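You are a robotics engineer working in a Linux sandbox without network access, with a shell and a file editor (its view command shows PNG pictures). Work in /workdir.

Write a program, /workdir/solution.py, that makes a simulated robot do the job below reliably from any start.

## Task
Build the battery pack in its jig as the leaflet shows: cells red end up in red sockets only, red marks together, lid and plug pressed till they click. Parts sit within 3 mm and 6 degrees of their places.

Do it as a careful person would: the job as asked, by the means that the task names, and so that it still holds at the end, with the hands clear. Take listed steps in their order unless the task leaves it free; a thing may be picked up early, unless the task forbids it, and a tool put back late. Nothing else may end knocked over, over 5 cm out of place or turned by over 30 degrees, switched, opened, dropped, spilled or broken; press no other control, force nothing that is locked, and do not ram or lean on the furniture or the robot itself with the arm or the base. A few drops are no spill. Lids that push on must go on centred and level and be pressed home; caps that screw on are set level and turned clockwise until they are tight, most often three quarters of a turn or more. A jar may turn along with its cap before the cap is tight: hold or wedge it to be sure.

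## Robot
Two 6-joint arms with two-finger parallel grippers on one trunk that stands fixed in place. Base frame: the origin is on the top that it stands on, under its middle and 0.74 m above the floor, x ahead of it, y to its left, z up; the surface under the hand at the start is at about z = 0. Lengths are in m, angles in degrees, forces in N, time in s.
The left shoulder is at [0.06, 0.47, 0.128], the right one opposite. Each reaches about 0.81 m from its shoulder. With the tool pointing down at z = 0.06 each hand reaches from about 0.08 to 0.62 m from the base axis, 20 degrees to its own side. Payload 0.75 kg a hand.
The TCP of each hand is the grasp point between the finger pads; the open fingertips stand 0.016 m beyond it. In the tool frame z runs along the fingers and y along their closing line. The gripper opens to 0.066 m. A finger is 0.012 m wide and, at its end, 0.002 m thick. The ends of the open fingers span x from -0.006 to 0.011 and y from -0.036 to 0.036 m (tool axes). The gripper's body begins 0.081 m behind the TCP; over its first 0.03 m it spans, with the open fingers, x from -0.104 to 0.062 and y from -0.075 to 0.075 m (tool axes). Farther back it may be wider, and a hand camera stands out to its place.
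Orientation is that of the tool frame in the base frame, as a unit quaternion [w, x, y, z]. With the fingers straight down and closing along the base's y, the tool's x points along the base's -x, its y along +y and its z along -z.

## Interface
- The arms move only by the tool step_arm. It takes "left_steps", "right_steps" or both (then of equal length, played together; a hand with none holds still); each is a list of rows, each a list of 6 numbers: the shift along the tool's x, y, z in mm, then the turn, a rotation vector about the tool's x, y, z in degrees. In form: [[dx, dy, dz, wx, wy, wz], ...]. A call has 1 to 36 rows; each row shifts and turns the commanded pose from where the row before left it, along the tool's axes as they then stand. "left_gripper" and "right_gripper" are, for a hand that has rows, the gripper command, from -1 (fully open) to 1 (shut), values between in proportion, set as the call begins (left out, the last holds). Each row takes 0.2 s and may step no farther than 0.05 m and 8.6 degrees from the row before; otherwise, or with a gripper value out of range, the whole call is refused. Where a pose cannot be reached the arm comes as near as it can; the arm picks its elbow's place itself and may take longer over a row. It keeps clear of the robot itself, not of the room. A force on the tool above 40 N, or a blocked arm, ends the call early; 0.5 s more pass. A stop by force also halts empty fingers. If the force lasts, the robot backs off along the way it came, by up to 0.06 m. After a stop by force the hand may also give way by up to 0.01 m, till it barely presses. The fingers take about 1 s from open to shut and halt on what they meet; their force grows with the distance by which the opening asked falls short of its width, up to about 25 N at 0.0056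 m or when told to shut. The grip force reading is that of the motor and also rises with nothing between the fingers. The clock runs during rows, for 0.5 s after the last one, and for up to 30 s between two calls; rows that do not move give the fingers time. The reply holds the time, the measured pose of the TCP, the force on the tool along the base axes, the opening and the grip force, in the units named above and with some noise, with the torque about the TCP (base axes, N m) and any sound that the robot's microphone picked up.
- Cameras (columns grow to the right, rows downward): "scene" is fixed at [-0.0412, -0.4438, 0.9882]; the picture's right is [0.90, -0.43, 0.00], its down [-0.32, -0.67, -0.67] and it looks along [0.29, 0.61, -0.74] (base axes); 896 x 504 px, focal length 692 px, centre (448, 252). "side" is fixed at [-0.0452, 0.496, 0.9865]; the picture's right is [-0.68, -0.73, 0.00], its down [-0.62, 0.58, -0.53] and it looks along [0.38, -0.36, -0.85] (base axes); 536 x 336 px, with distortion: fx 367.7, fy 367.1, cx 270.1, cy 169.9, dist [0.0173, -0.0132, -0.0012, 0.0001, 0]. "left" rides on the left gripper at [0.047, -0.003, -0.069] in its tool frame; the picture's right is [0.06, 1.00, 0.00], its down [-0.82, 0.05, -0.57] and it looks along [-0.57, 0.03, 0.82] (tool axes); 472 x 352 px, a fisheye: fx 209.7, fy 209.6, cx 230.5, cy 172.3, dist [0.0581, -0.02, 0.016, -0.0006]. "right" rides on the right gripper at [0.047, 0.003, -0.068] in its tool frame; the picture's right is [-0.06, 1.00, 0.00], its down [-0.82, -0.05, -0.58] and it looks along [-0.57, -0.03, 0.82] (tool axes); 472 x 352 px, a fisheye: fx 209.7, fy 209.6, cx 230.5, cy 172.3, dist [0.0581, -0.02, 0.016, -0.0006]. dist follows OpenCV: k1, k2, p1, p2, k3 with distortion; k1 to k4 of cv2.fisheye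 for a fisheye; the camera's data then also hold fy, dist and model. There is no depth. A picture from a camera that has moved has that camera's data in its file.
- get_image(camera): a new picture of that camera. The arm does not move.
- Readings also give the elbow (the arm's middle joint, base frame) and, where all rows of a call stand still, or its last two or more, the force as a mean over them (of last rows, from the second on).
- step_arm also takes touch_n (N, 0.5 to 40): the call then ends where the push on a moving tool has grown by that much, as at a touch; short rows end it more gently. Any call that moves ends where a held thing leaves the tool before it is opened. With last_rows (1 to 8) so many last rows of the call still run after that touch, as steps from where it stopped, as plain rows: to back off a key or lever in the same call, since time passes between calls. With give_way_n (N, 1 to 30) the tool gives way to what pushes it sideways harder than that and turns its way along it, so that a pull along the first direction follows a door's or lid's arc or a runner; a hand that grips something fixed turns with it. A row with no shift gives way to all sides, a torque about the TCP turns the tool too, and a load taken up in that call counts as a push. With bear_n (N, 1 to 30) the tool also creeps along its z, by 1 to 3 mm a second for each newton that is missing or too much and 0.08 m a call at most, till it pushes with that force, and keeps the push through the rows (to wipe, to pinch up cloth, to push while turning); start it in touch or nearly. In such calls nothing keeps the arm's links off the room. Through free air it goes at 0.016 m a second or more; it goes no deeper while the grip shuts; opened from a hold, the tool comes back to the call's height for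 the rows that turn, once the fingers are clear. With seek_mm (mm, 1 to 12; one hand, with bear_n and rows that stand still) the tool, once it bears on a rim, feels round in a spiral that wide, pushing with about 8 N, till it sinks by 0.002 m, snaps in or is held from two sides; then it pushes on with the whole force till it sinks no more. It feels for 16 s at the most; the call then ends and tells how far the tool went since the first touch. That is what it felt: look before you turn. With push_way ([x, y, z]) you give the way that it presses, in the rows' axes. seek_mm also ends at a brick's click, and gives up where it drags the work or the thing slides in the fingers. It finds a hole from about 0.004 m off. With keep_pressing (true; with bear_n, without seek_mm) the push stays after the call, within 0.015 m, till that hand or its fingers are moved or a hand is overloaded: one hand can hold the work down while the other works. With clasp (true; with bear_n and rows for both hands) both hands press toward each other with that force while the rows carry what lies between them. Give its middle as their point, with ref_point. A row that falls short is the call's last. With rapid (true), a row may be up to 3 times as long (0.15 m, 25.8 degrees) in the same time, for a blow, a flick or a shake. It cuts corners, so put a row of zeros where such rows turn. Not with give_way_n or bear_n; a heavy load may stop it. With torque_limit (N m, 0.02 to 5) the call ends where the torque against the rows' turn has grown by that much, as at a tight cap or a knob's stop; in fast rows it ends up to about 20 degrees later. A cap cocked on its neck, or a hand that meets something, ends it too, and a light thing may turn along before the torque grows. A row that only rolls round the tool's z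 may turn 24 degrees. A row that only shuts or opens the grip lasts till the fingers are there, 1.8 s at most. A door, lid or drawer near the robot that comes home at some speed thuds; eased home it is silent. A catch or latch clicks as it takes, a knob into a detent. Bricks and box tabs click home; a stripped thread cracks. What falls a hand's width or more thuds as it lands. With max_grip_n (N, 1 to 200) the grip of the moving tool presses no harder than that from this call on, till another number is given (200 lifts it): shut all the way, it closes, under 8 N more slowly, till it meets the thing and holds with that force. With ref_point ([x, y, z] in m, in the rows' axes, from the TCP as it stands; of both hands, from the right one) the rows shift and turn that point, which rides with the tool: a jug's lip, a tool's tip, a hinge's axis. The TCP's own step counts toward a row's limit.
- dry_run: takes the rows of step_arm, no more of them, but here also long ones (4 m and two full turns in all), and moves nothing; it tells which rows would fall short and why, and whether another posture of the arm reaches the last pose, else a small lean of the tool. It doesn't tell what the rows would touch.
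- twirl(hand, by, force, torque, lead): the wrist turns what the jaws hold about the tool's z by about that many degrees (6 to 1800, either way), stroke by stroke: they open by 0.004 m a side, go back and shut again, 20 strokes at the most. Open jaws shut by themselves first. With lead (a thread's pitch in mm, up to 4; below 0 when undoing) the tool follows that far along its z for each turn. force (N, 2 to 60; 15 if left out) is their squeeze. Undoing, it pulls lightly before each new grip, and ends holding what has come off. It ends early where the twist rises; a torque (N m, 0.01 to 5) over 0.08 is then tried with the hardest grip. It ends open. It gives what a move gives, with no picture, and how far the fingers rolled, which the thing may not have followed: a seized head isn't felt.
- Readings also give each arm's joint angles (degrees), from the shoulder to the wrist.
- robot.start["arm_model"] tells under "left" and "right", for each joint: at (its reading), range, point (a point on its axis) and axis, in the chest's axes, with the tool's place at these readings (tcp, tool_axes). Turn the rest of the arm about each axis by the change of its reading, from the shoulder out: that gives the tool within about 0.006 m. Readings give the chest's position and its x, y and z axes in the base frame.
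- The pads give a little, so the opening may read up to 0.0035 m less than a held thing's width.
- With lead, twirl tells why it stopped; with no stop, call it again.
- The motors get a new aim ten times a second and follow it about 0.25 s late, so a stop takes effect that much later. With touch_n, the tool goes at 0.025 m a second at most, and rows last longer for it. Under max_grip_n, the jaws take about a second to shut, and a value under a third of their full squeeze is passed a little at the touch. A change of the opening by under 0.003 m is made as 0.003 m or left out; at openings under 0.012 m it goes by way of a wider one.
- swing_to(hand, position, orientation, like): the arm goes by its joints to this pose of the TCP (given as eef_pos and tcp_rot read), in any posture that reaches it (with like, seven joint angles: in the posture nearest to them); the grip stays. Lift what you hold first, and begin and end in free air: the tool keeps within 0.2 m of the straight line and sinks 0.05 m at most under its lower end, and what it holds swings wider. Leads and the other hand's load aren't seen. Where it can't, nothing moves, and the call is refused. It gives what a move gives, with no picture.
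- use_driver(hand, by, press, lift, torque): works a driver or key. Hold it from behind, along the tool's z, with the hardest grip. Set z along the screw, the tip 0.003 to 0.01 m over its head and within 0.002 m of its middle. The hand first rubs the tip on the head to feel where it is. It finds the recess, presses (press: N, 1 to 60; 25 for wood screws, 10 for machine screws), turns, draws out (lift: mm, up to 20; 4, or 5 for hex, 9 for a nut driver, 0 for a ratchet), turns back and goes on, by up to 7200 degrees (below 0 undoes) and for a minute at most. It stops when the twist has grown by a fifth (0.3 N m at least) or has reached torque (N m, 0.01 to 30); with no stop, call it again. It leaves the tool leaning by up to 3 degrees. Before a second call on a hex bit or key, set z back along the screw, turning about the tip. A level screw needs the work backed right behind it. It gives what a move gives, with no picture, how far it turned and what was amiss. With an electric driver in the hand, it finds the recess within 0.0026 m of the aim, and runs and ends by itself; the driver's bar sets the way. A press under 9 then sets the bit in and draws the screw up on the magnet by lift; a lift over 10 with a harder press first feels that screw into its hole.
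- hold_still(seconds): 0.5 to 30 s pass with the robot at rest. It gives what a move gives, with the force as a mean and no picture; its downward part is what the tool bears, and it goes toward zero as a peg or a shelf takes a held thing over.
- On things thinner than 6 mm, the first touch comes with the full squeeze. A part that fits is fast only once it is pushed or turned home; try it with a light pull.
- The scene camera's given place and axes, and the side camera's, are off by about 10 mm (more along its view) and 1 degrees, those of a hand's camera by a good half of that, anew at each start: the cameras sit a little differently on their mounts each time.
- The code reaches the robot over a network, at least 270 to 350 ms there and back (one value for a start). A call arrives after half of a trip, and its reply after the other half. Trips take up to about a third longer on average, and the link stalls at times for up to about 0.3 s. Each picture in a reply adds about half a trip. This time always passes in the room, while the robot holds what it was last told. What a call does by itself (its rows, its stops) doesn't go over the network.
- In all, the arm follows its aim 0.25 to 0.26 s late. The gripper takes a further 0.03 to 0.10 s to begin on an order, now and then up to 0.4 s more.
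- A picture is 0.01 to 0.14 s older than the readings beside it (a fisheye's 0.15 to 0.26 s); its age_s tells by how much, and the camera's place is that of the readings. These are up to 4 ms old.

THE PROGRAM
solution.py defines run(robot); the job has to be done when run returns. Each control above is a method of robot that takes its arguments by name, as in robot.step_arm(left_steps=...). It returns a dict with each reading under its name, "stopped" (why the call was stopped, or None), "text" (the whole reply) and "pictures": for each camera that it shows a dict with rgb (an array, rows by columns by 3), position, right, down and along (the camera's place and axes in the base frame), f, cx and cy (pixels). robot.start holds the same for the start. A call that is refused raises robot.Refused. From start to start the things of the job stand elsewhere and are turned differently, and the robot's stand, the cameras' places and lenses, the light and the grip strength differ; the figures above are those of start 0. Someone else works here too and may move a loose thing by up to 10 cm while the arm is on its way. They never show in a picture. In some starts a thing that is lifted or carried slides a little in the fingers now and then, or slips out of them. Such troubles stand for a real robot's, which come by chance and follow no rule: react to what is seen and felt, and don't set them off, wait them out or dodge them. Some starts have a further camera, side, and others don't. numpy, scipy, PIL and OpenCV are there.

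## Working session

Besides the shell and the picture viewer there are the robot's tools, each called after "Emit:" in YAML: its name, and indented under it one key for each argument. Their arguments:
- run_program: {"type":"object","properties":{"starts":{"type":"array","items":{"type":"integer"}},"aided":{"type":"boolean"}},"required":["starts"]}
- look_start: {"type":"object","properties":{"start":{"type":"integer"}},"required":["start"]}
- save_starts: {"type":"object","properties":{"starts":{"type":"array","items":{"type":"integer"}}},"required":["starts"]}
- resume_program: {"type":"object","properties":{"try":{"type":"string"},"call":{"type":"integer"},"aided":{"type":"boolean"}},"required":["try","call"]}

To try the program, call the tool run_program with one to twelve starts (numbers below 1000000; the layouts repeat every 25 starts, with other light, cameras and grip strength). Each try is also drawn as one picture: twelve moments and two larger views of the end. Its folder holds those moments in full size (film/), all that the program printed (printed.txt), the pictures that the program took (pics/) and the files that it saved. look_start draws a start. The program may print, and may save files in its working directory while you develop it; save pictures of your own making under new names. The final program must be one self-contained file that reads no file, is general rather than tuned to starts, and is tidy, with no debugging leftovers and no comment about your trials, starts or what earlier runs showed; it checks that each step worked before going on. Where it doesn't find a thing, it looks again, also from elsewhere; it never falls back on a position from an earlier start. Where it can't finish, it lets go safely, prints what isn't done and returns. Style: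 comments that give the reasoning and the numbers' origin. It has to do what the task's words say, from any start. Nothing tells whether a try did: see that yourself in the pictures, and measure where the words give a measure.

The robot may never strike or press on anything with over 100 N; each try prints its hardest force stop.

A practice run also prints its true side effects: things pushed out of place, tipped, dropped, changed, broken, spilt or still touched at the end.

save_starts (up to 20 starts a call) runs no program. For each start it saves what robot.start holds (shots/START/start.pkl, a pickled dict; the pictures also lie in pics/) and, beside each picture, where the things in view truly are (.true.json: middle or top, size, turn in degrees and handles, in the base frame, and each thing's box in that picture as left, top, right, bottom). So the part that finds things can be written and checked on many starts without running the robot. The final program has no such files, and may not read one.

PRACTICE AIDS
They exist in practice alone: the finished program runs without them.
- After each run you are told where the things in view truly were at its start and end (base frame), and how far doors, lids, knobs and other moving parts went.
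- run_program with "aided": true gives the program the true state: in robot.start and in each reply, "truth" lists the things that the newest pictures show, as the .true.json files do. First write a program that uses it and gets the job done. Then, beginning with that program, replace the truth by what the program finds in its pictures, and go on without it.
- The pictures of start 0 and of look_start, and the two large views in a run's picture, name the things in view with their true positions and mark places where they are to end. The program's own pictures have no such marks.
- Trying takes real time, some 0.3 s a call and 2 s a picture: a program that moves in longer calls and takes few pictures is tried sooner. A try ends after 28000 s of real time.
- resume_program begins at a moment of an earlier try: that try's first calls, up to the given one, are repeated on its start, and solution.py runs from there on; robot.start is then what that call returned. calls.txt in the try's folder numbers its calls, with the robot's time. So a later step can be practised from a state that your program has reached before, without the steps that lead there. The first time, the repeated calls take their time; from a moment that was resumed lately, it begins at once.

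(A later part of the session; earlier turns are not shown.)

View /tmp/s.png

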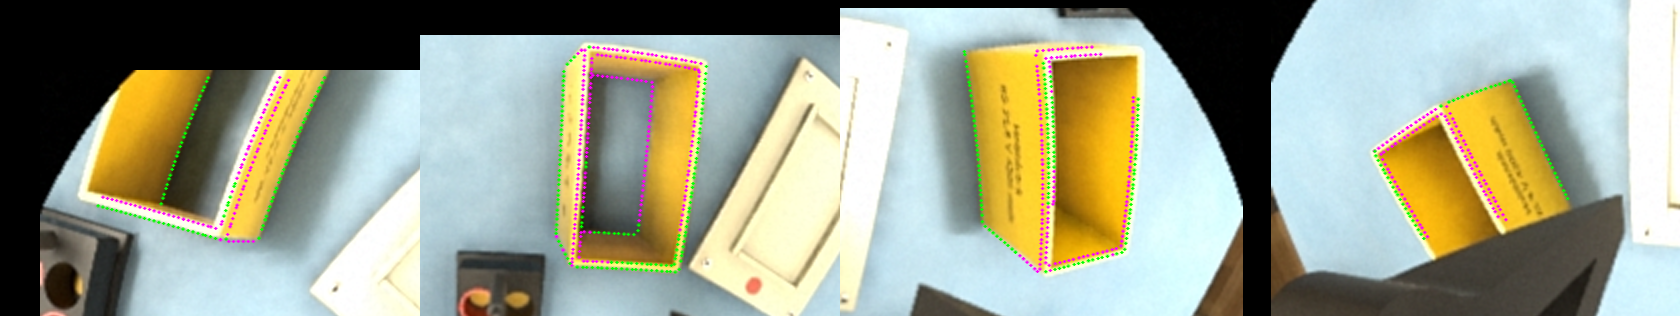

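```bash
cd /workdir && wc src/* tails/* dev/*.py && cat build.py && cat src/a_geom.py src/b_arm.py
```

```text
   128    563   3787 src/a_geom.py
   147    746   6115 src/b_arm.py
   274   1923  14628 src/c_view.py
    28    340   2133 src/d_parts.py
   221   1447  11291 src/e_find.py
    39    134   2794 tails/collect.py
    18     55    992 tails/creep.py
    14     44    832 tails/settle.py
    10     31    529 dev/crop.py
    53    197   2888 dev/dims.py
    18     53   1052 dev/errfit.py
    26     94   1831 dev/errfit2.py
    54    189   3523 dev/fing.py
    23     88   1580 dev/fitdims.py
    20     63   1147 dev/jigs.py
    24     82   1609 dev/kin.py
   806   5019  37962 dev/lib.py
    31     63   1966 dev/models.py
     6     39    437 dev/sh2.py
    13     65    883 dev/sheet.py
    50    188   3053 dev/t_cal.py
    23    139   1675 dev/t_det.py
    33    126   2839 dev/t_dims.py
    15     66   1015 dev/t_dims2.py
     7     18    198 dev/t_dims2b.py
    15     73   1271 dev/t_dims3.py
    11     53    830 dev/t_settle.py
   177    468   9989 dev/vis.py
    36    107   1718 dev/xlib.py
  2320  12473 120567 total
import sys,glob
parts=[open(f).read().strip('\n') for f in sorted(glob.glob('/workdir/src/[a-z]_*.py'))]
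if len(sys.argv)>1 and sys.argv[1]=='lib':
    open('/workdir/dev/lib.py','w').write('\n\n\n'.join(parts)+'\n'); sys.exit()
open('/workdir/dev/lib.py','w').write('\n\n\n'.join(parts)+'\n')
parts+=[open('/workdir/tails/'+f+'.py').read().strip('\n') for f in sys.argv[1:]]
open('/workdir/solution.py','w').write('\n\n\n'.join(parts)+'\n')
import itertools

import cv2
import numpy as np
from scipy.optimize import least_squares
from scipy.spatial.transform import Rotation

MM, DEG = 1e-3, np.pi / 180
X, Y, Z = np.eye(3)


# ---------------------------------------------------------------- rigid motions (4 x 4 matrices)

def pose(R=None, p=(0, 0, 0)):
    T = np.eye(4)
    T[:3, 3] = p
    if R is not None:
        T[:3, :3] = R
    return T


def inv(T):
    return pose(T[:3, :3].T, -T[:3, :3].T @ T[:3, 3])


def rot(v):
    return cv2.Rodrigues(np.asarray(v, float))[0]


def exp6(x):
    return pose(rot(x[3:6]), x[:3])


def log6(T):
    return np.r_[T[:3, 3], Rotation.from_matrix(T[:3, :3]).as_rotvec()]


def apply(T, points):
    return points @ T[:3, :3].T + T[:3, 3]


def flat(x, y, z, yaw):
    return pose(rot(Z * yaw), (x, y, z))


def shifted(T, by):
    return pose(p=by) @ T


def heading(T):
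    return np.arctan2(T[1, 0], T[0, 0])


def wrap(angle):
    return (angle + np.pi) % (2 * np.pi) - np.pi


def norm(v):
    return np.linalg.norm(v, axis=-1)


def hand(yaw, pitch=0.0, roll=0.0):
    """Tool axes with the fingers down and the camera looking toward the heading yaw.

    A positive pitch swings the fingertips forward, so that the camera's side goes down.
    """
    return rot(Z * yaw) @ rot(-Y * pitch) @ rot(X * roll) @ np.diag([-1.0, 1.0, -1.0])


# ---------------------------------------------------------------- kinematics of the left arm

# Link lengths and joint ranges as robot.start["arm_model"] gives them.
SHOULDER = np.array([0.06, 0.47, 0.128])
UPPER_ARM = np.array([0.06, 0.0, 0.3])
FOREARM, HAND = 0.3, 0.1997
JOINT_MIN = np.array([-175, -104, 2, -175, -105, -175]) * DEG
JOINT_MAX = np.array([175, 70, 178, 175, 126, 175]) * DEG


def chain(q):
    """The tool's pose, and a point on and the direction of each joint's axis."""
    R1 = rot(Z * q[0])
    elbow = SHOULDER + R1 @ rot(Y * q[1]) @ UPPER_ARM
    R3 = R1 @ rot(Y * (q[1] + q[2]))
    wrist = elbow + FOREARM * R3[:, 2]
    R5 = R3 @ rot(Z * q[3]) @ rot(Y * q[4])
    tool = pose(R5 @ rot(Z * q[5]), wrist + HAND * R5[:, 2])
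    points = np.array([SHOULDER, SHOULDER, elbow, wrist, wrist, wrist])
    return tool, points, np.array([Z, R1[:, 1], R1[:, 1], R3[:, 2], R5[:, 1], R5[:, 2]])


def fk(q):
    return chain(q)[0]


def bend(radius, height):
    """Shoulder and elbow angle that put the wrist at this place in the arm's plane, elbow up."""
    upper, span = norm(UPPER_ARM), np.hypot(radius, height)
    cosine = (upper ** 2 + span ** 2 - FOREARM ** 2) / (2 * upper * span)
    lean = np.arctan2(radius, height) - np.arccos(np.clip(cosine, -1, 1))
    shoulder = lean - np.arctan2(UPPER_ARM[0], UPPER_ARM[2])
    forearm = np.arctan2(radius - upper * np.sin(lean), height - upper * np.cos(lean))
    return shoulder, forearm - shoulder


def wrist_of(T):
    return T[:3, 3] - HAND * T[:3, 2] - SHOULDER


def ik(T):
    w = wrist_of(T)
    waist = np.arctan2(w[1], w[0])
    shoulder, elbow = bend(np.hypot(w[0], w[1]), w[2])
    M = (rot(Z * waist) @ rot(Y * (shoulder + elbow))).T @ T[:3, :3]
    return np.array([waist, shoulder, elbow, np.arctan2(M[1, 2], M[0, 2]),
                     np.arccos(np.clip(M[2, 2], -1, 1)), np.arctan2(M[2, 1], -M[2, 0])])


def weight_torques(q):
    """Each joint's load in N m, with 0.9 kg guessed for upper arm, forearm and hand each."""
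    tool, points, axes = chain(q)
    centres = [(1, (points[1] + points[2]) / 2), (2, 0.4 * points[2] + 0.6 * points[3]),
               (5, points[3] + 0.085 * tool[:3, 2] - 0.008 * tool[:3, 0])]
    torques = np.zeros(6)
    for last, centre in centres:
        lever = centre - points[:last + 1]
        torques[:last + 1] += 8.8 * (axes[:last + 1, 1] * lever[:, 0] - axes[:last + 1, 0] * lever[:, 1])
    return torques
# ---------------------------------------------------------------- moving the arm

def pose_in(reply, side):
    w, x, y, z = reply[side + "_tcp_rot"]
    return pose(Rotation.from_quat([x, y, z, w]).as_matrix(), reply[side + "_eef_pos"])


def rows_along(poses):
    steps = [log6(inv(a) @ b) for a, b in zip(poses, poses[1:])]
    return [[float(v) for v in np.r_[s[:3] / MM, s[3:] / DEG]] for s in steps]


def between(A, B, share):
    step = log6(inv(A) @ B)
    return A @ exp6(step * share)


def swept(a, b, share):
    """Joints part way from a to b, with the wrist's height and distance changing evenly."""
    q = a + (b - a) * share
    wa, wb = wrist_of(fk(a)), wrist_of(fk(b))
    radius = norm(wa[:2]) * (1 - share) + norm(wb[:2]) * share
    lean = q[1] + q[2] + q[4]
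    q[1], q[2] = bend(radius, wa[2] * (1 - share) + wb[2] * share)
    q[4] = lean - q[1] - q[2]
    return q


# The hand camera's nominal place and axes in the tool frame, from the robot's description.
MOUNT = pose(Rotation.from_matrix([[0.0603, -0.817, -0.574], [0.998, 0.0493, 0.0348],
                                   [0.0, -0.575, 0.818]]).as_matrix(), (0.0472, -0.0029, -0.0685))
FULL_OPENING = 0.066
# How far a joint trails its aim, measured over many moves: by friction, which grows with the
# joint's load in N m, and by sag under that load.
FRICTION = np.array([0.12, 0.15, 0.15, 0.15, 0.16, 0.22]) * DEG
JUMP = np.full(6, 0.04 * DEG)
FRICTION_PER_LOAD = 0.07 * DEG
SAG_PER_LOAD = np.array([0, 0.12, 0.1, 0.1, 0.1, 0]) * DEG


class Arm:
    def __init__(self, robot):
        self.robot = robot
        self.offset, self.flex, self.mount = np.zeros(6), np.zeros(6), MOUNT
        self.way = np.zeros(6)
        self.bias = np.zeros(6)
        self.trace, self.steps = [], []
        self.take(robot.start)
        self.aim = self.q.copy()

    def take(self, reply):
        self.reply = reply
        self.q = ik(pose_in(reply, "left"))
        self.opening = reply["left_opening"]

    def true(self, q):
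        return fk(q + self.offset + self.flex * weight_torques(q))

    @property
    def tool(self):
        return self.true(self.q)

    def joints(self, T):
        q = ik(T) - self.offset
        return q - self.flex * weight_torques(q)

    def lag(self, q, way):
        load = weight_torques(q)
        return (FRICTION + FRICTION_PER_LOAD * np.abs(load)) * way - SAG_PER_LOAD * load

    def play(self, aims, **options):
        rows = rows_along([fk(q) for q in [self.aim, *aims]])
        for k in range(0, len(rows), 36):
            self.take(self.robot.step_arm(left_steps=rows[k:k + 36], **options))
            if self.reply["stopped"]:
                self.aim = self.q + self.lag(self.q, self.way)
                return False
        self.aim = aims[-1].copy()
        return True

    def follow(self, curve, step, **options):
        """Move the joints along curve(0..1), eased in and out, with friction fed forward."""
        probe = [fk(curve(s)) for s in np.linspace(0, 1, 7)]
        moves = np.array([log6(inv(a) @ b) for a, b in zip(probe, probe[1:])])
        need = 6 * max(norm(moves[:, :3]).max() / step, norm(moves[:, 3:]).max() / (7 * DEG))
        count = int(np.ceil(need + 0.3)) + (2 if need > 2 else 0)
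        pace = np.minimum(1, np.minimum(np.arange(count) + 1, count - np.arange(count)) / 3)
        before, way, aims = self.q, self.way.copy(), []
        extreme = before.copy()
        for share in np.cumsum(pace) / pace.sum():
            q = curve(share)
            turned = np.abs(q - extreme) > 0.04 * DEG
            way[turned] = np.sign(q - extreme)[turned]
            extreme[turned] = q[turned]
            aims.append(q + self.lag(q, way) + self.bias)
        self.way = way
        done = self.play(aims + [aims[-1]], **options)
        self.bias = self.aim - self.q - self.lag(self.q, self.way)
        return done

    def swing(self, T, step=0.04):
        a, b = self.q, self.joints(T)
        return self.follow(lambda share: swept(a, b, share), step)

    def line(self, T, step=0.02, **options):
        here = self.tool
        return self.follow(lambda share: self.joints(between(here, T, share)), step, **options)

    def settle(self, T, point, close=0.35 * MM, tries=8):
        goal = self.joints(T)
        for _ in range(tries):
            tool, points, axes = chain(self.q)
            effect = np.c_[np.cross(axes, apply(tool, point) - points) * [1, 1, 0.3], axes * [0.02, 0.02, 0.06]]
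            error = goal - self.q
            self.trace.append((norm(error @ effect), error / DEG))
            if norm(error @ effect) < close:
                return True
            options = []
            for use in itertools.product((0, 1), repeat=6):
                use = np.array(use, bool)
                step = np.zeros(6)
                if use.any():
                    step[use] = np.linalg.lstsq(effect[use].T, error @ effect, rcond=None)[0]
                noise = norm(effect) * JUMP * use
                options.append((norm((error - step) @ effect) ** 2 + noise @ noise + 1e-4 * step @ step, step))
            step = min(options, key=lambda o: o[0])[1]
            way = np.where(step != 0, np.sign(step), self.way)
            aim = self.aim + step + 0.8 * (self.lag(self.q, way) - self.lag(self.q, self.way))
            self.way = way
            q0 = self.q
            self.play([aim, aim])
            self.steps.append((step / DEG, (self.q - q0) / DEG))
        return False

    def snap(self):
        data = self.robot.get_image(camera="left")["pictures"]["left"]
        axes = np.array([data["right"], data["down"], data["along"]]).T
        self.q = ik(pose(Rotation.from_matrix(axes).as_matrix(), data["position"]) @ inv(MOUNT))
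        return data


def park_right_arm(robot):
    """The left arm does the whole job; the right one only has to be out of its way."""
    here = pose_in(robot.start, "right")
    if here[1, 3] > -0.3:
        away = pose(here[:3, :3], (0.32, -0.42, max(here[2, 3], 0.24)))
        robot.step_arm(right_steps=rows_along([between(here, away, s) for s in np.linspace(0, 1, 25)]))
```

```bash
cd /workdir && cat src/c_view.py
```

```text
# ---------------------------------------------------------------- pictures of the hand camera

# Finger edges in mm in the tool frame, y counted outward from the pad; fitted to pictures.
FINGER_EDGES = [((14.86, 15.0, -15), (8.84, 1.74, 15), 24),
                ((5, 0.1, 18.03), (-5, 0.1, 9.24), 6), ((-1.54, 0.1, 14), (-19.18, 5.04, -35), 30)]
FINGER_OUTLINE = np.array([(-2, 0, 15.5), (8.5, 0, 15.5), (8.8, 1.8, 15.5), (14.9, 15, -15), (17, 24, -24),
                           (17, 45, -30), (17, 150, -35), (-60, 150, -75), (-60, 6, -62), (-19.2, 5, -35),
                           (-2, 0, 15.5)]) * MM
# Brightness, red against green, yellow against blue: edges are sought in these three.
CONTRAST = np.array([[0.2, 0.2, 0.2], [0.8, -0.8, 0], [0.4, 0.4, -0.8]], np.float32)


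def ramp(value, zero, one):
    return np.clip((value - zero) / (one - zero), 0, 1)


class View:
    """A picture with the joint readings it was taken at, so that it follows a later calibration."""

    def __init__(self, data, arm):
        self.arm, self.q, self.opening = arm, arm.q.copy(), arm.opening
        self.rgb = data["rgb"].astype(np.float32)
        self.focal = np.array([data["f"], data["fy"]])
        self.centre = np.array([data["cx"], data["cy"]])
        self.lens = data["dist"]
        self.contrast = cv2.GaussianBlur(self.rgb @ CONTRAST.T, (0, 0), 0.7)
        self.update()

    def update(self):
        self.camera = self.arm.true(self.q) @ self.arm.mount
        clear = np.zeros(self.rgb.shape[:2], np.uint8)
        cv2.circle(clear, tuple(self.centre.round().astype(int).tolist()), 232, 1, -1)
        rim = np.vstack([np.linspace(a, b, 10) for a, b in zip(FINGER_OUTLINE, FINGER_OUTLINE[1:])])
        for side in (-1, 1):
            points = (rim + Y * self.opening / 2) * [1, side, 1]
            outline = self.project(apply(inv(self.arm.mount), points))
            cv2.fillPoly(clear, [outline.round().astype(np.int32)], 0)
        clear[310:] = 0
        self.clear = cv2.erode(clear, np.ones((7, 7)), borderValue=0).astype(np.float32)

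    def distort(self, angle):
        k, a = self.lens, angle * angle
        return angle * (1 + a * (k[0] + a * (k[1] + a * (k[2] + a * k[3]))))

    def project(self, points):
        off_axis = np.hypot(points[..., 0], points[..., 1]) + 1e-12
        radius = self.distort(np.minimum(np.arctan2(off_axis, points[..., 2]), 1.5))
        return points[..., :2] * (radius / off_axis)[..., None] * self.focal + self.centre

    def pixels(self, points):
        return self.project(apply(inv(self.camera), points))

    def rays(self, pixels):
        xy = (pixels - self.centre) / self.focal
        radius, table = norm(xy) + 1e-12, np.linspace(0, 1.5, 200)
        angle = np.interp(radius, self.distort(table), table)
        return np.concatenate([xy * (np.sin(angle) / radius)[..., None], np.cos(angle)[..., None]], -1)


def sample(image, pixels):
    grid = pixels.reshape(-1, pixels.shape[-2], 2).astype(np.float32)
    values = cv2.remap(image, grid, None, cv2.INTER_LINEAR, borderMode=cv2.BORDER_REPLICATE)
    return values.reshape(pixels.shape[:-1] + image.shape[2:])


def table_colour(views):
    """The blue mat fills most of the picture above the fingers; it serves as the white balance."""
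    pixels = np.vstack([view.rgb[:110:3, 60:410:3].reshape(-1, 3) for view in views])
    return np.median(pixels[pixels[:, 2] > pixels[:, 0] + 15], axis=0)


def tints(view, table):
    """How well each pixel fits each colour, from its ratios to the mat's colour."""
    r, g, b = np.log((cv2.GaussianBlur(view.rgb, (0, 0), 0.6) + 8) / (table + 8)).transpose(2, 0, 1)
    warm, yellow = r - g, g - b
    plain = ramp(warm, 0.5, 0.35) * ramp(yellow, 0.55, 0.4)
    return {"red": ramp(warm - yellow / 2, 0.22, 0.45),
            "yellow": ramp(yellow, 0.4, 0.62) * ramp(warm - yellow / 2, 0.3, 0.15),
            "cyan": ramp(warm, -0.08, -0.2),
            "pale": plain * ramp(warm + yellow, 0.08, 0.18) * ramp(g, -0.35, -0.15),
            "dark": plain * ramp(warm + yellow, 0.05, 0.18) * ramp(g, -0.05, -0.3),
            "mat": ramp(np.abs(warm), 0.14, 0.08) * ramp(np.abs(yellow), 0.14, 0.08) * ramp(g, -1.2, -0.9)}


# ---------------------------------------------------------------- solid models and their edges

# Rough colours: only the direction of the change across an edge is used.
PAINT = dict(mat=(120, 152, 175), cream=(215, 213, 185), red=(235, 80, 70), dark=(70, 66, 62),
             black=(30, 26, 18), maroon=(140, 40, 20), yellow=(225, 190, 50), orange=(235, 170, 50),
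             cyan=(90, 190, 245), steel=(200, 200, 200), white=(210, 210, 210), grey=(105, 100, 95))


def box(x, y, bottom, top, half_x, half_y, paint):
    return False, (x, y, (bottom + top) / 2), (half_x, half_y, (top - bottom) / 2), paint


def rod(x, y, bottom, top, radius, paint):
    return True, (x, y, (bottom + top) / 2), (radius, radius, (top - bottom) / 2), paint


def walls(x, half_x, half_y, thick, bottom, top, paint):
    return [box(x + s * (half_x - thick / 2), 0, bottom, top, thick / 2, half_y, paint) for s in (1, -1)] + \
           [box(x, s * (half_y - thick / 2), bottom, top, half_x - thick, thick / 2, paint) for s in (1, -1)]


def segment(a, b, count):
    a, b = np.array(a, float), np.array(b, float)
    return np.linspace(a, b, count + 2)[1:-1], np.tile((b - a) / norm(b - a), (count, 1))


class Shape:
    """Upright boxes and rods (given in mm), with a point on every millimetre of their edges."""

    def __init__(self, solids):
        self.round = np.array([s[0] for s in solids])
        self.centre, self.half = (np.array([s[k] for s in solids], float) * MM for k in (1, 2))
        self.paint = np.array([PAINT[s[3]] for s in solids], float)
        edges = [(index, *edge) for index in range(len(solids)) for edge in self.edges_of(index)]
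        self.points, self.tangents = (np.vstack([e[k] for e in edges]) for k in (1, 2))
        self.owner, self.flank = (np.concatenate([np.full(len(e[1]), e[k]) for e in edges]) for k in (0, 3))
        self.sparse = self.points[np.unique(np.round(self.points / (5 * MM)), axis=0, return_index=True)[1]]
        self.middle = (self.points.min(0) + self.points.max(0)) / 2
        self.radius = norm(self.points - self.middle).max()

    def edges_of(self, index):
        centre, half = self.centre[index], self.half[index]
        count = np.maximum(2, 2 * half / MM).astype(int)
        corners = np.array([(1, -1), (1, 1), (-1, 1), (-1, -1), (1, -1)])
        printed = half[2] < 0.2 * MM
        for level in (1,) if printed else (1, -1):
            if self.round[index]:
                a = np.linspace(0, 2 * np.pi, 3 * count[0], endpoint=False)
                yield (centre + half * np.c_[np.cos(a), np.sin(a), 0 * a + level],
                       np.c_[-np.sin(a), np.cos(a), 0 * a], 0)
            else:
                for k in range(4):
                    ends = [centre + half * [*corner, level] for corner in corners[k:k + 2]]
                    yield *segment(*ends, count[1 - k % 2]), 0
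        if not printed:
            for corner, flank in zip(corners, (1, -1) if self.round[index] else (0, 0, 0, 0)):
                yield *segment(centre + half * [*corner, -1], centre + half * [*corner, 1], count[2]), flank

    def seen_from(self, eye):
        """The edge points, those on a rod's flanks moved to its outline as seen from the eye."""
        points, on = self.points.copy(), self.flank != 0
        centre, radius = self.centre[self.owner[on], :2], self.half[self.owner[on], 0]
        way = eye[:2] - centre
        a = np.arctan2(way[:, 1], way[:, 0]) + self.flank[on] * np.arccos(np.minimum(radius / norm(way), 0.999))
        points[on, :2] = centre + radius[:, None] * np.c_[np.cos(a), np.sin(a)]
        return points

    def distance(self, points):
        """From each point to the nearest solid; negative inside."""
        offset = np.abs(points[:, None] - self.centre)
        offset[:, self.round, 0] = norm(offset[:, self.round, :2])
        offset[:, self.round, 1] = 0
        offset -= self.half
        return (norm(np.maximum(offset, 0)) + np.minimum(offset.max(-1), 0)).min(1)

    def trace(self, eye, rays):
        """Distance, solid and face (2 is top or bottom) of each ray's first hit."""
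        origin, rays = eye - self.centre, np.where(np.abs(rays) < 1e-9, 1e-9, rays)[:, None]
        a, b = (-self.half - origin) / rays, (self.half - origin) / rays
        near, far = np.minimum(a, b), np.maximum(a, b)
        level, along = (rays[..., :2] ** 2).sum(-1), (rays[..., :2] * origin[:, :2]).sum(-1)
        square = along ** 2 - level * ((origin[:, :2] ** 2).sum(-1) - self.half[:, 0] ** 2)
        root = np.sqrt(np.maximum(square, 0))
        near[:, self.round, :2] = np.where(square > 0, (-along - root) / level, 9)[:, self.round, None]
        far[:, self.round, :2] = ((root - along) / level)[:, self.round, None]
        enter = near.max(-1)
        enter = np.where((enter < far.min(-1)) & (enter > 0), enter, np.inf)
        each, solid = np.arange(len(enter)), enter.argmin(1)
        return enter[each, solid], solid, near[each, solid].argmax(-1)


def render(scene, rays):
    """Depth and colour along the rays, and which solid of the scene's first shape each one meets."""
    depth, owner = np.full(len(rays), np.inf), np.full(len(rays), -1)
    colour = np.tile(np.array(PAINT["mat"], float), (len(rays), 1))
    for k, (shape, T) in enumerate(scene):
        distance, solid, face = shape.trace(inv(T)[:3, 3], rays @ T[:3, :3])
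        hit = distance < depth
        depth[hit], owner[hit] = distance[hit], solid[hit] if k == 0 else -1
        colour[hit] = (shape.paint[solid] * np.where(face == 2, 1, 0.65)[:, None])[hit]
    return depth, colour, owner


def visible_edges(view, shape, T, others, spacing=2.5):
    """The model's edge points that show in the view: point, pixel, normal and expected contrast."""
    T = inv(view.camera) @ T
    points = shape.seen_from(inv(T)[:3, 3])
    seen = apply(T, points)
    pixels = view.project(seen)
    tangent = view.project(apply(T, points + shape.tangents * MM)) - pixels
    length = norm(tangent) + 1e-9
    spaced = np.diff(np.floor(np.cumsum(length) / spacing), prepend=0) > 0
    k = np.flatnonzero(spaced & (sample(view.clear, pixels) > 0.9) & (seen[:, 2] > 0.005))
    normal = np.c_[-tangent[k, 1], tangent[k, 0]] / length[k, None]
    scene = [(shape, T)] + [(other, inv(view.camera) @ U) for other, U in others]
    beside = np.vstack([pixels[k] - 0.15 * normal, pixels[k] + 0.15 * normal])
    depth, colour, owner = (a.reshape(2, len(k), *a.shape[1:]) for a in render(scene, view.rays(beside)))
    distance, own = norm(seen[k]), owner == shape.owner[k]
    outline = (own[0] != own[1]) & (own | (depth > distance)).all(0)
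    corner = own.any(0) & (depth.max(0) > distance - 0.6 * MM) & (depth.min(0) > distance - 3 * MM)
    contrast = (colour[1] - colour[0]) @ CONTRAST.T
    good = np.where(shape.flank[k] != 0, outline, corner) & (norm(contrast) > 12)
    return points[k][good], pixels[k][good], normal[good], contrast[good]


def find_edges(image, pixels, normal, contrast, reach):
    """Offset along each normal to the best step of the expected kind, and a weight for it."""
    steps = np.arange(-reach - 1, reach + 1.01, 0.5)
    grid = pixels[:, None] + steps[:, None] * normal[:, None]
    aside = 0.8 * normal[:, None, ::-1] * [1, -1]
    profile = sample(image, grid + aside) + sample(image, grid - aside)
    slope, steps, size = (profile[:, 4:] - profile[:, :-4]) / 4, steps[2:-2], norm(contrast)[:, None]
    rise = np.einsum("nsc,nc->ns", slope, contrast / size)
    likeness = rise / (norm(slope) + 1e-6)
    score = np.minimum(rise, size / 4) * np.maximum(likeness, 0) * np.exp(-0.5 * (steps / reach) ** 2)
    score = score[:, 1:-1] * ((rise[:, 1:-1] >= rise[:, :-2]) & (rise[:, 1:-1] > rise[:, 2:]))
    each, best = np.arange(len(score)), score.argmax(1) + 1
    a, b, c = (rise[each, best + k] for k in (-1, 0, 1))
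    offset = steps[best] + 0.25 * np.clip((a - c) / np.minimum(a - 2 * b + c, -1e-6), -1, 1)
    return offset, ramp(b, 0, 15) * ((score.max(1) > 0) & (likeness[each, best] > 0.6) & (b > 2))


def edge_slopes(view, T, points, normal):
    """Pixels that each edge point moves along its normal for a small motion of its body."""
    seen = apply(T, points)
    here = view.project(seen)
    slope = np.stack([((view.project(seen + axis * 1e-6) - here) * normal).sum(1) * 1e6
                      for axis in np.eye(3)], 1) @ T[:3, :3]
    return np.c_[slope, np.cross(points, slope)]


class Fit:
    """A pose, the share of the model's edges that the pictures confirm, and its information matrix."""

    def __init__(self, T, quality=0.0, count=0, information=None):
        self.T, self.quality, self.count, self.information = T, quality, count, information


def refine(measure, T, doubt, reaches):
    """Robust Gauss-Newton on edge offsets, looking for the edges in an ever narrower band."""
    start, prior = T, np.diag(np.array(doubt, float) ** -2)
    for reach in reaches:
        slopes, offset, weight = measure(T, reach)
        if len(offset) < 12:
            return Fit(start)
        step, moved = np.zeros(6), log6(inv(start) @ T)
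        for round_ in range(5):
            scale = max(0.6, reach / (1 + round_) / 1.5)
            trust = weight / (1 + ((offset - slopes @ step) / scale) ** 2) ** 2 / max(1, scale) ** 2
            information = slopes.T @ (slopes * trust[:, None])
            step = np.linalg.solve(information + prior, slopes.T @ (trust * offset) - prior @ moved)
        T = T @ exp6(step)
    return Fit(T, np.mean((weight > 0) & (np.abs(offset - slopes @ step) < 1)), len(offset), information)


def track(shape, T, views, doubt, others=(), reaches=(8, 5, 3, 2, 2)):
    """Fit the shape's pose to the views; doubt is the first guess's spread in the shape's axes."""
    def measure(T, reach):
        found = [(np.zeros((0, 6)), np.zeros(0), np.zeros(0))]
        for view in views:
            points, pixels, normal, contrast = visible_edges(view, shape, T, others)
            if len(points):
                found.append((edge_slopes(view, inv(view.camera) @ T, points, normal),
                              *find_edges(view.contrast, pixels, normal, contrast, reach)))
        return (np.concatenate(column) for column in zip(*found))
    return refine(measure, T, doubt, reaches)


def spread(shift_mm, lift_mm, tilt_deg, turn_deg):
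    return np.r_[np.array([shift_mm, shift_mm, lift_mm]) * MM, np.array([tilt_deg, tilt_deg, turn_deg]) * DEG]
```

```bash
cd /workdir && cat src/d_parts.py src/e_find.py
```

```text
# ---------------------------------------------------------------- the parts

# All sizes are in mm, fitted to close pictures. A part's +x is the end with the red mark. Lower
# edges look about 2 mm higher than they are, and the models follow the look.
SOCKETS = [(25 * i, 12.3 * j, (i != 0) == (j == -1)) for i in (0, -1, 1) for j in (-1, 1)]  # x, y, red
STAND_HOLES = [(24 * j, 52 * i) for i in (-1, 0, 1) for j in (-1, 1)]
LID_SOCKET_X = -11.9

JIG = Shape([box(0, 0, 0, 8, 84.5, 54.5, "cream"), rod(72, 0, 8, 8.2, 6.5, "red"),
             *walls(0, 59.7, 35.3, 5, 8, 16.5, "cream")])
BASE = Shape([box(0, 0, 1.9, 8.6, 53.8, 29.3, "dark"), box(0, 0, 8.6, 30.8, 50.35, 25.83, "dark"),
              *[rod(x, y, 30.8, 30.9, 12.9, "red") for x, y, red in SOCKETS if red],
              *[rod(x, y, 30.8, 31, *((9.6, "maroon") if red else (10.7, "black"))) for x, y, red in SOCKETS],
              rod(43.55, 0, 30.8, 78.9, 4.3, "red"), rod(43.55, 0, 78.9, 85.8, 2.75, "red"),
              rod(-43.55, 0, 30.8, 78.9, 4.3, "dark"), rod(-43.55, 0, 78.9, 85.8, 2.75, "dark")])
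CASING = Shape(walls(0, 54.07, 29.6, 3.4, 1.8, 70.3, "yellow"))
LID = Shape([box(0, 0, 1.2, 12.8, 54, 29.4, "grey"), box(31.2, 0, 12.8, 13, 5.4, 27.6, "red"),
             rod(43.55, 0, 12.8, 13, 2.9, "black"), rod(-43.55, 0, 12.8, 13, 2.9, "black"),
             *walls(LID_SOCKET_X, 11.36, 7.59, 3.2, 12.8, 20.1, "orange"),
             box(LID_SOCKET_X, 0, 12.8, 13, 8.15, 4.4, "dark")])
# A cell and the plug have their origin in their middle, and +z toward the red end.
CELL = Shape([rod(0, 0, -35, 23.5, 10.4, "cyan"), rod(0, 0, 23.5, 34.5, 10.5, "red"),
              rod(0, 0, 34.5, 34.7, 4.1, "steel"), rod(0, 0, -35.2, -35, 8.5, "steel")])
PLUG = Shape([box(0, 0, -14.8, -0.5, 7.8, 3.8, "orange"), box(0, 0, -0.5, 14.8, 10.8, 6.7, "red")])
CELL_STAND = Shape([box(0, 0, 1, 22, 48.2, 78.2, "white"),
                    *[rod(x, y, 22, 22.2, 11.3, "grey") for x, y in STAND_HOLES]])
PLUG_STAND = Shape([box(0, 0, 0, 5.5, 24.9, 19.9, "white"), *walls(0, 11.7, 7.9, 2.6, 5.5, 14, "white"),
                    box(0, 0, 5.5, 5.7, 9.1, 5.3, "grey")])
# ---------------------------------------------------------------- finding things

GRID = 2 * MM


def patch(half_x, half_y, step, x=0):
    xs, ys = (np.linspace(-h, h, max(1, round(2 * h / step) + 1)) for h in (half_x, half_y))
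    return np.array([(x + a, b) for a in xs for b in ys])


def frame(half_x, half_y, step):
    points = patch(half_x, half_y, step)
    return points[(np.abs(points) >= [half_x, half_y]).any(1)]


def ring(radius, count, x=0, y=0):
    a = np.arange(count) * 2 * np.pi / count
    return np.c_[x + radius * np.cos(a), y + radius * np.sin(a)]


class Chart:
    """The views' tints, laid on level planes and averaged: they agree only where a surface truly is."""

    def __init__(self, views, table, low, high):
        self.views, self.low = views, np.array(low)
        self.tints = [tints(view, table) for view in views]
        self.places = np.stack(np.meshgrid(*(np.arange(a, b, GRID) for a, b in zip(low, high)), indexing="ij"), -1)
        self.planes, self.maps = {}, {}

    def plane(self, height):
        if height not in self.planes:
            points = np.dstack([self.places, np.full(self.places.shape[:2], height * MM)])
            self.planes[height] = []
            for view in self.views:
                pixels, way = view.pixels(points).astype(np.float32), view.camera[:3, 3] - points
                steepness = np.maximum(way[..., 2] / norm(way), 0)
                self.planes[height].append((pixels, sample(view.clear, pixels) * steepness ** 6))
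        return self.planes[height]

    def seen(self, height):
        return sum(weight for _, weight in self.plane(height))

    def map(self, tint, height):
        if (tint, height) not in self.maps:
            total = sum(sample(sum(shades[name] for name in tint.split()), pixels) * weight
                        for shades, (pixels, weight) in zip(self.tints, self.plane(height)))
            self.maps[tint, height] = np.minimum(total / (self.seen(height) + 0.005), 1).astype(np.float32)
        return self.maps[tint, height]

    def search(self, pattern, yaws, count, apart):
        """The best places for a pattern of (tint, height, weight, points), as (score, x, y, yaw)."""
        rows, columns = self.places.shape[:2]
        margin = 60
        padded = [np.pad(self.map(tint, height), margin) for tint, height, _, _ in pattern]
        scores = np.zeros((len(yaws), rows, columns), np.float32)
        for score, yaw in zip(scores, yaws):
            for plane, (_, _, weight, points) in zip(padded, pattern):
                cells = np.round(points @ rot(Z * yaw)[:2, :2].T * MM / GRID).astype(int) + margin
                score += weight / len(points) * sum(plane[i:i + rows, j:j + columns] for i, j in cells)
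        best, turn, found = scores.max(0), scores.argmax(0), []
        for _ in range(count):
            at = np.unravel_index(best.argmax(), best.shape)
            found.append((float(best[at]), *self.places[at], yaws[turn[at]]))
            best[norm(self.places - self.places[at]) < apart] = -9
        return found


def turns(step, span=360):
    return np.arange(0, span, step) * DEG


def discs(places, radius, count):
    return np.vstack([ring(radius, count, x, y) for x, y in places])


class Kind:
    """A thing in one way of resting: its model, its pose over its spot on the table, and its look.

    The pattern lists (tints, height in mm, weight, points in mm); a perfect match scores 1.
    """

    def __init__(self, name, shape, pattern, yaws, rest=np.eye(4), doubt=spread(4, 2, 1, 8), least=0.4):
        self.name, self.shape, self.pattern, self.yaws = name, shape, pattern, yaws
        self.rest, self.least = rest, least
        axes = np.abs(rest[:3, :3].T)
        self.doubt = np.r_[axes @ doubt[:3], axes @ doubt[3:]]


ON_ITS_SIDE = rot(Y * np.pi / 2) @ rot(Z * np.pi / 2)
RED_SOCKETS = [(x, y) for x, y, red in SOCKETS if red]
BLACK_SOCKETS = [(x, y) for x, y, red in SOCKETS if not red]
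THE_JIG = Kind("jig", JIG, [("pale", 8, 0.8, frame(78, 48, 20)), ("pale", 8, -0.6, frame(93, 63, 25)),
                            ("red", 8, 0.2, ring(3, 4, 72))], turns(10))
KINDS = [
    Kind("cell stand", CELL_STAND, [("pale", 22, 1, frame(42, 72, 20)), ("pale", 22, -0.6, frame(56, 86, 20)),
                                    ("pale", 22, -0.3, discs(STAND_HOLES, 4, 3))], turns(6, 180), least=0.3),
    Kind("plug stand", PLUG_STAND, [("pale", 6, 1, frame(20, 15, 10)), ("pale", 6, -1, frame(33, 28, 12))],
         turns(10, 180)),
    Kind("base", BASE, [("dark pale", 31, 0.4, frame(46, 22, 14)), ("red", 31, 0.4, discs(RED_SOCKETS, 11, 6)),
                        ("red", 31, -0.3, discs(BLACK_SOCKETS, 7, 3)), ("red", 66, 0.2, ring(0, 1, 43.5)),
                        ("mat", 31, -0.4, patch(44, 20, 20))], turns(8)),
    Kind("casing", CASING, [("yellow", 62, 0.3, frame(52, 28, 13)), ("yellow", 35, 0.4, frame(52, 28, 13)),
                            ("yellow", 8, 0.3, frame(52, 28, 13)), ("yellow", 70, -0.4, frame(62, 38, 15))],
         turns(6, 180)),
    Kind("lid", LID, [("dark pale", 13, 0.4, frame(48, 24, 16)), ("red", 13, 0.3, patch(0, 22, 11, 31)),
                      ("yellow", 20, 0.3, frame(10, 6, 6) + [LID_SOCKET_X, 0]),
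                      ("dark red", 13, -0.3, frame(61, 36, 20))], turns(8)),
    Kind("cell", CELL, [("red", 70, 0.6, ring(7.5, 8)), ("cyan red", 36, 0.4, ring(5, 4)),
                        ("red", 70, -0.5, ring(17, 10))], turns(360), pose(p=Z * 0.036), spread(4, 3, 1, 1)),
    Kind("cell", CELL, [("cyan", 36, 0.6, ring(6, 6)), ("pale dark", 74, 0.4, ring(4, 6)),
                        ("cyan", 74, -0.4, ring(17, 10)), ("red", 70, -1, ring(7.5, 8))],
         turns(360), pose(rot(X * np.pi), Z * 0.039), spread(4, 3, 1, 1), least=0.3),
    Kind("cell", CELL, [("cyan", 12, 0.6, patch(24, 5, 8, -6)), ("red", 12, 0.4, patch(2, 5, 4, 29)),
                        ("cyan red", 12, -0.6, frame(43, 18, 12))],
         turns(10), pose(ON_ITS_SIDE, Z * 0.0105), spread(4, 5, 6, 8)),
    Kind("plug", PLUG, [("red", 16, 0.5, patch(4, 7, 4, 7)), ("yellow", 14, 0.5, patch(4, 4, 4, -7)),
                        ("red yellow", 15, -0.5, frame(22, 18, 9))],
         turns(15), pose(ON_ITS_SIDE, Z * 0.008), spread(4, 5, 12, 12)),
]
WANTED = {"cell stand": 1, "plug stand": 1, "base": 1, "casing": 1, "lid": 1, "cell": 6, "plug": 1}
BENCH = (0.0, -0.2), (0.66, 0.56)


class Thing:
    def __init__(self, name, shape, T, placed=False):
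        self.name, self.shape, self.T, self.placed = name, shape, T, placed

    @property
    def middle(self):
        return apply(self.T, self.shape.middle)


def neighbours(things, T, but=None, within=0.15):
    return [(t.shape, t.T) for t in things if t is not but and norm(t.middle - T[:3, 3]) < within]


def best_views(views, point, count):
    """The views that show the point, nearest first."""
    showing = [view for view in views if sample(view.clear, view.pixels(point[None]))[0] > 0.5]
    return sorted(showing, key=lambda view: norm(view.camera[:3, 3] - point))[:count]


def detect(chart, name, count, known, log=None):
    """Up to count things of that name: places with the right colours where the edges fit, too."""
    found = []
    for kind in [k for k in KINDS if k.name == name]:
        for score, x, y, yaw in chart.search(kind.pattern, kind.yaws, count + 2, 0.02):
            if score > kind.least:
                T = flat(x, y, 0, yaw) @ kind.rest
                views = best_views(chart.views, apply(T, kind.shape.middle), 4)
                fit = track(kind.shape, T, views, kind.doubt, neighbours(known, T))
                if log is not None: log.append((name, KINDS.index(kind), score, fit.quality, fit.count, Thing(name, kind.shape, fit.T)))
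                if fit.quality > 0.45:
                    found.append((score + fit.quality, Thing(name, kind.shape, fit.T)))
    chosen = []
    for _, thing in sorted(found, key=lambda f: -f[0]):
        if len(chosen) < count and all(overlap(thing, other) < 0.25 for other in known + chosen):
            chosen.append(thing)
    return chosen


def overlap(thing, other):
    """The share of a thing's edges that lie in or on another thing."""
    return np.mean(other.shape.distance(apply(inv(other.T) @ thing.T, thing.shape.sparse)) < 1 * MM) \
        if thing.name != "cell" or other.name != "cell stand" else 0


# ---------------------------------------------------------------- calibration

def fit_fingers(views):
    """Where the open fingers lie before the camera. Their edges stay put in a mean of many pictures."""
    view, image = views[0], np.mean([v.contrast for v in views], axis=0)
    lines = [(segment(*(np.array(ends) * MM + Y * view.opening / 2) * [1, side, 1], count), side)
             for side in (-1, 1) for *ends, count in FINGER_EDGES]
    points = np.vstack([line[0] for line, _ in lines])
    tangents = np.vstack([line[1] * -side for line, side in lines])
    brighter = np.tile([60.0, 0, 0], (len(points), 1))

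    def edges(T):
        pixels = view.project(apply(T, points))
        along = view.project(apply(T, points + tangents * MM)) - pixels
        return pixels, along[:, ::-1] * [1, -1] / norm(along)[:, None]

    def sharpness(T):
        pixels, normal = edges(T)
        return np.minimum(sample(image, pixels + 3 * normal) - sample(image, pixels - 3 * normal), 30)[:, 0].sum()

    def measure(T, reach):
        pixels, normal = edges(T)
        return edge_slopes(view, T, points, normal), *find_edges(image, pixels, normal, brighter, reach)

    # The camera may sit 10 mm beside its nominal place and 20 mm before or behind it.
    shifts = [(x, y, z) for x in range(-10, 11, 2) for y in range(-10, 11, 2) for z in range(-20, 21, 4)]
    T = max((shifted(inv(MOUNT), np.array(shift) * MM) for shift in shifts), key=sharpness)
    return refine(measure, T, spread(10, 10, 2, 3), (10, 6, 4, 3, 2, 2))


def calibrate(arm, sightings, fingers, jig):
    """Solve for joint offsets, flex and camera mount so that all sightings show one and the same jig.

    The waist's offset only turns the whole scene and is left at zero. Returns the jig's pose
    and how far off each sighting remains.
    """
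    scale = np.r_[0.05, 0.05, 0.3, [0.015] * 3, [0.03] * 3, 0.03, 0.03, 0.07, 0.05, 0.05, 0.01, 0.01, 0.05, 0.05, 0.02]
    floor = np.diag(spread(0.2, 0.2, 0.06, 0.06) ** 2)

    def whiten(fit):
        return np.linalg.cholesky(np.linalg.inv(np.linalg.inv(fit.information + np.eye(6)) + floor)).T

    def errors(z):
        x = z * scale
        arm.mount, arm.offset, arm.flex = MOUNT @ exp6(x[3:9]), np.r_[0, x[9:14]], np.r_[0, x[14:18], 0]
        place = jig @ flat(x[0], x[1], 0, x[2])
        return place, [log6(inv(pose(fit.T[:3, :3], fit.T[:3, 3] * (1 + x[18]))) @ inv(arm.true(q) @ arm.mount) @ place)
                       for q, fit in sightings] + [log6(inv(fingers.T) @ inv(arm.mount))]

    weights = [whiten(fit) for _, fit in sightings] + [whiten(fingers)]
    best = least_squares(lambda z: np.r_[np.concatenate([w @ e for w, e in zip(weights, errors(z)[1])]), z],
                         np.zeros(len(scale)), loss="soft_l1", f_scale=2, max_nfev=30)
    place, left = errors(best.x)
    return place, np.array([norm(w @ e) for w, e in zip(weights, left)]), best.x * scale
```

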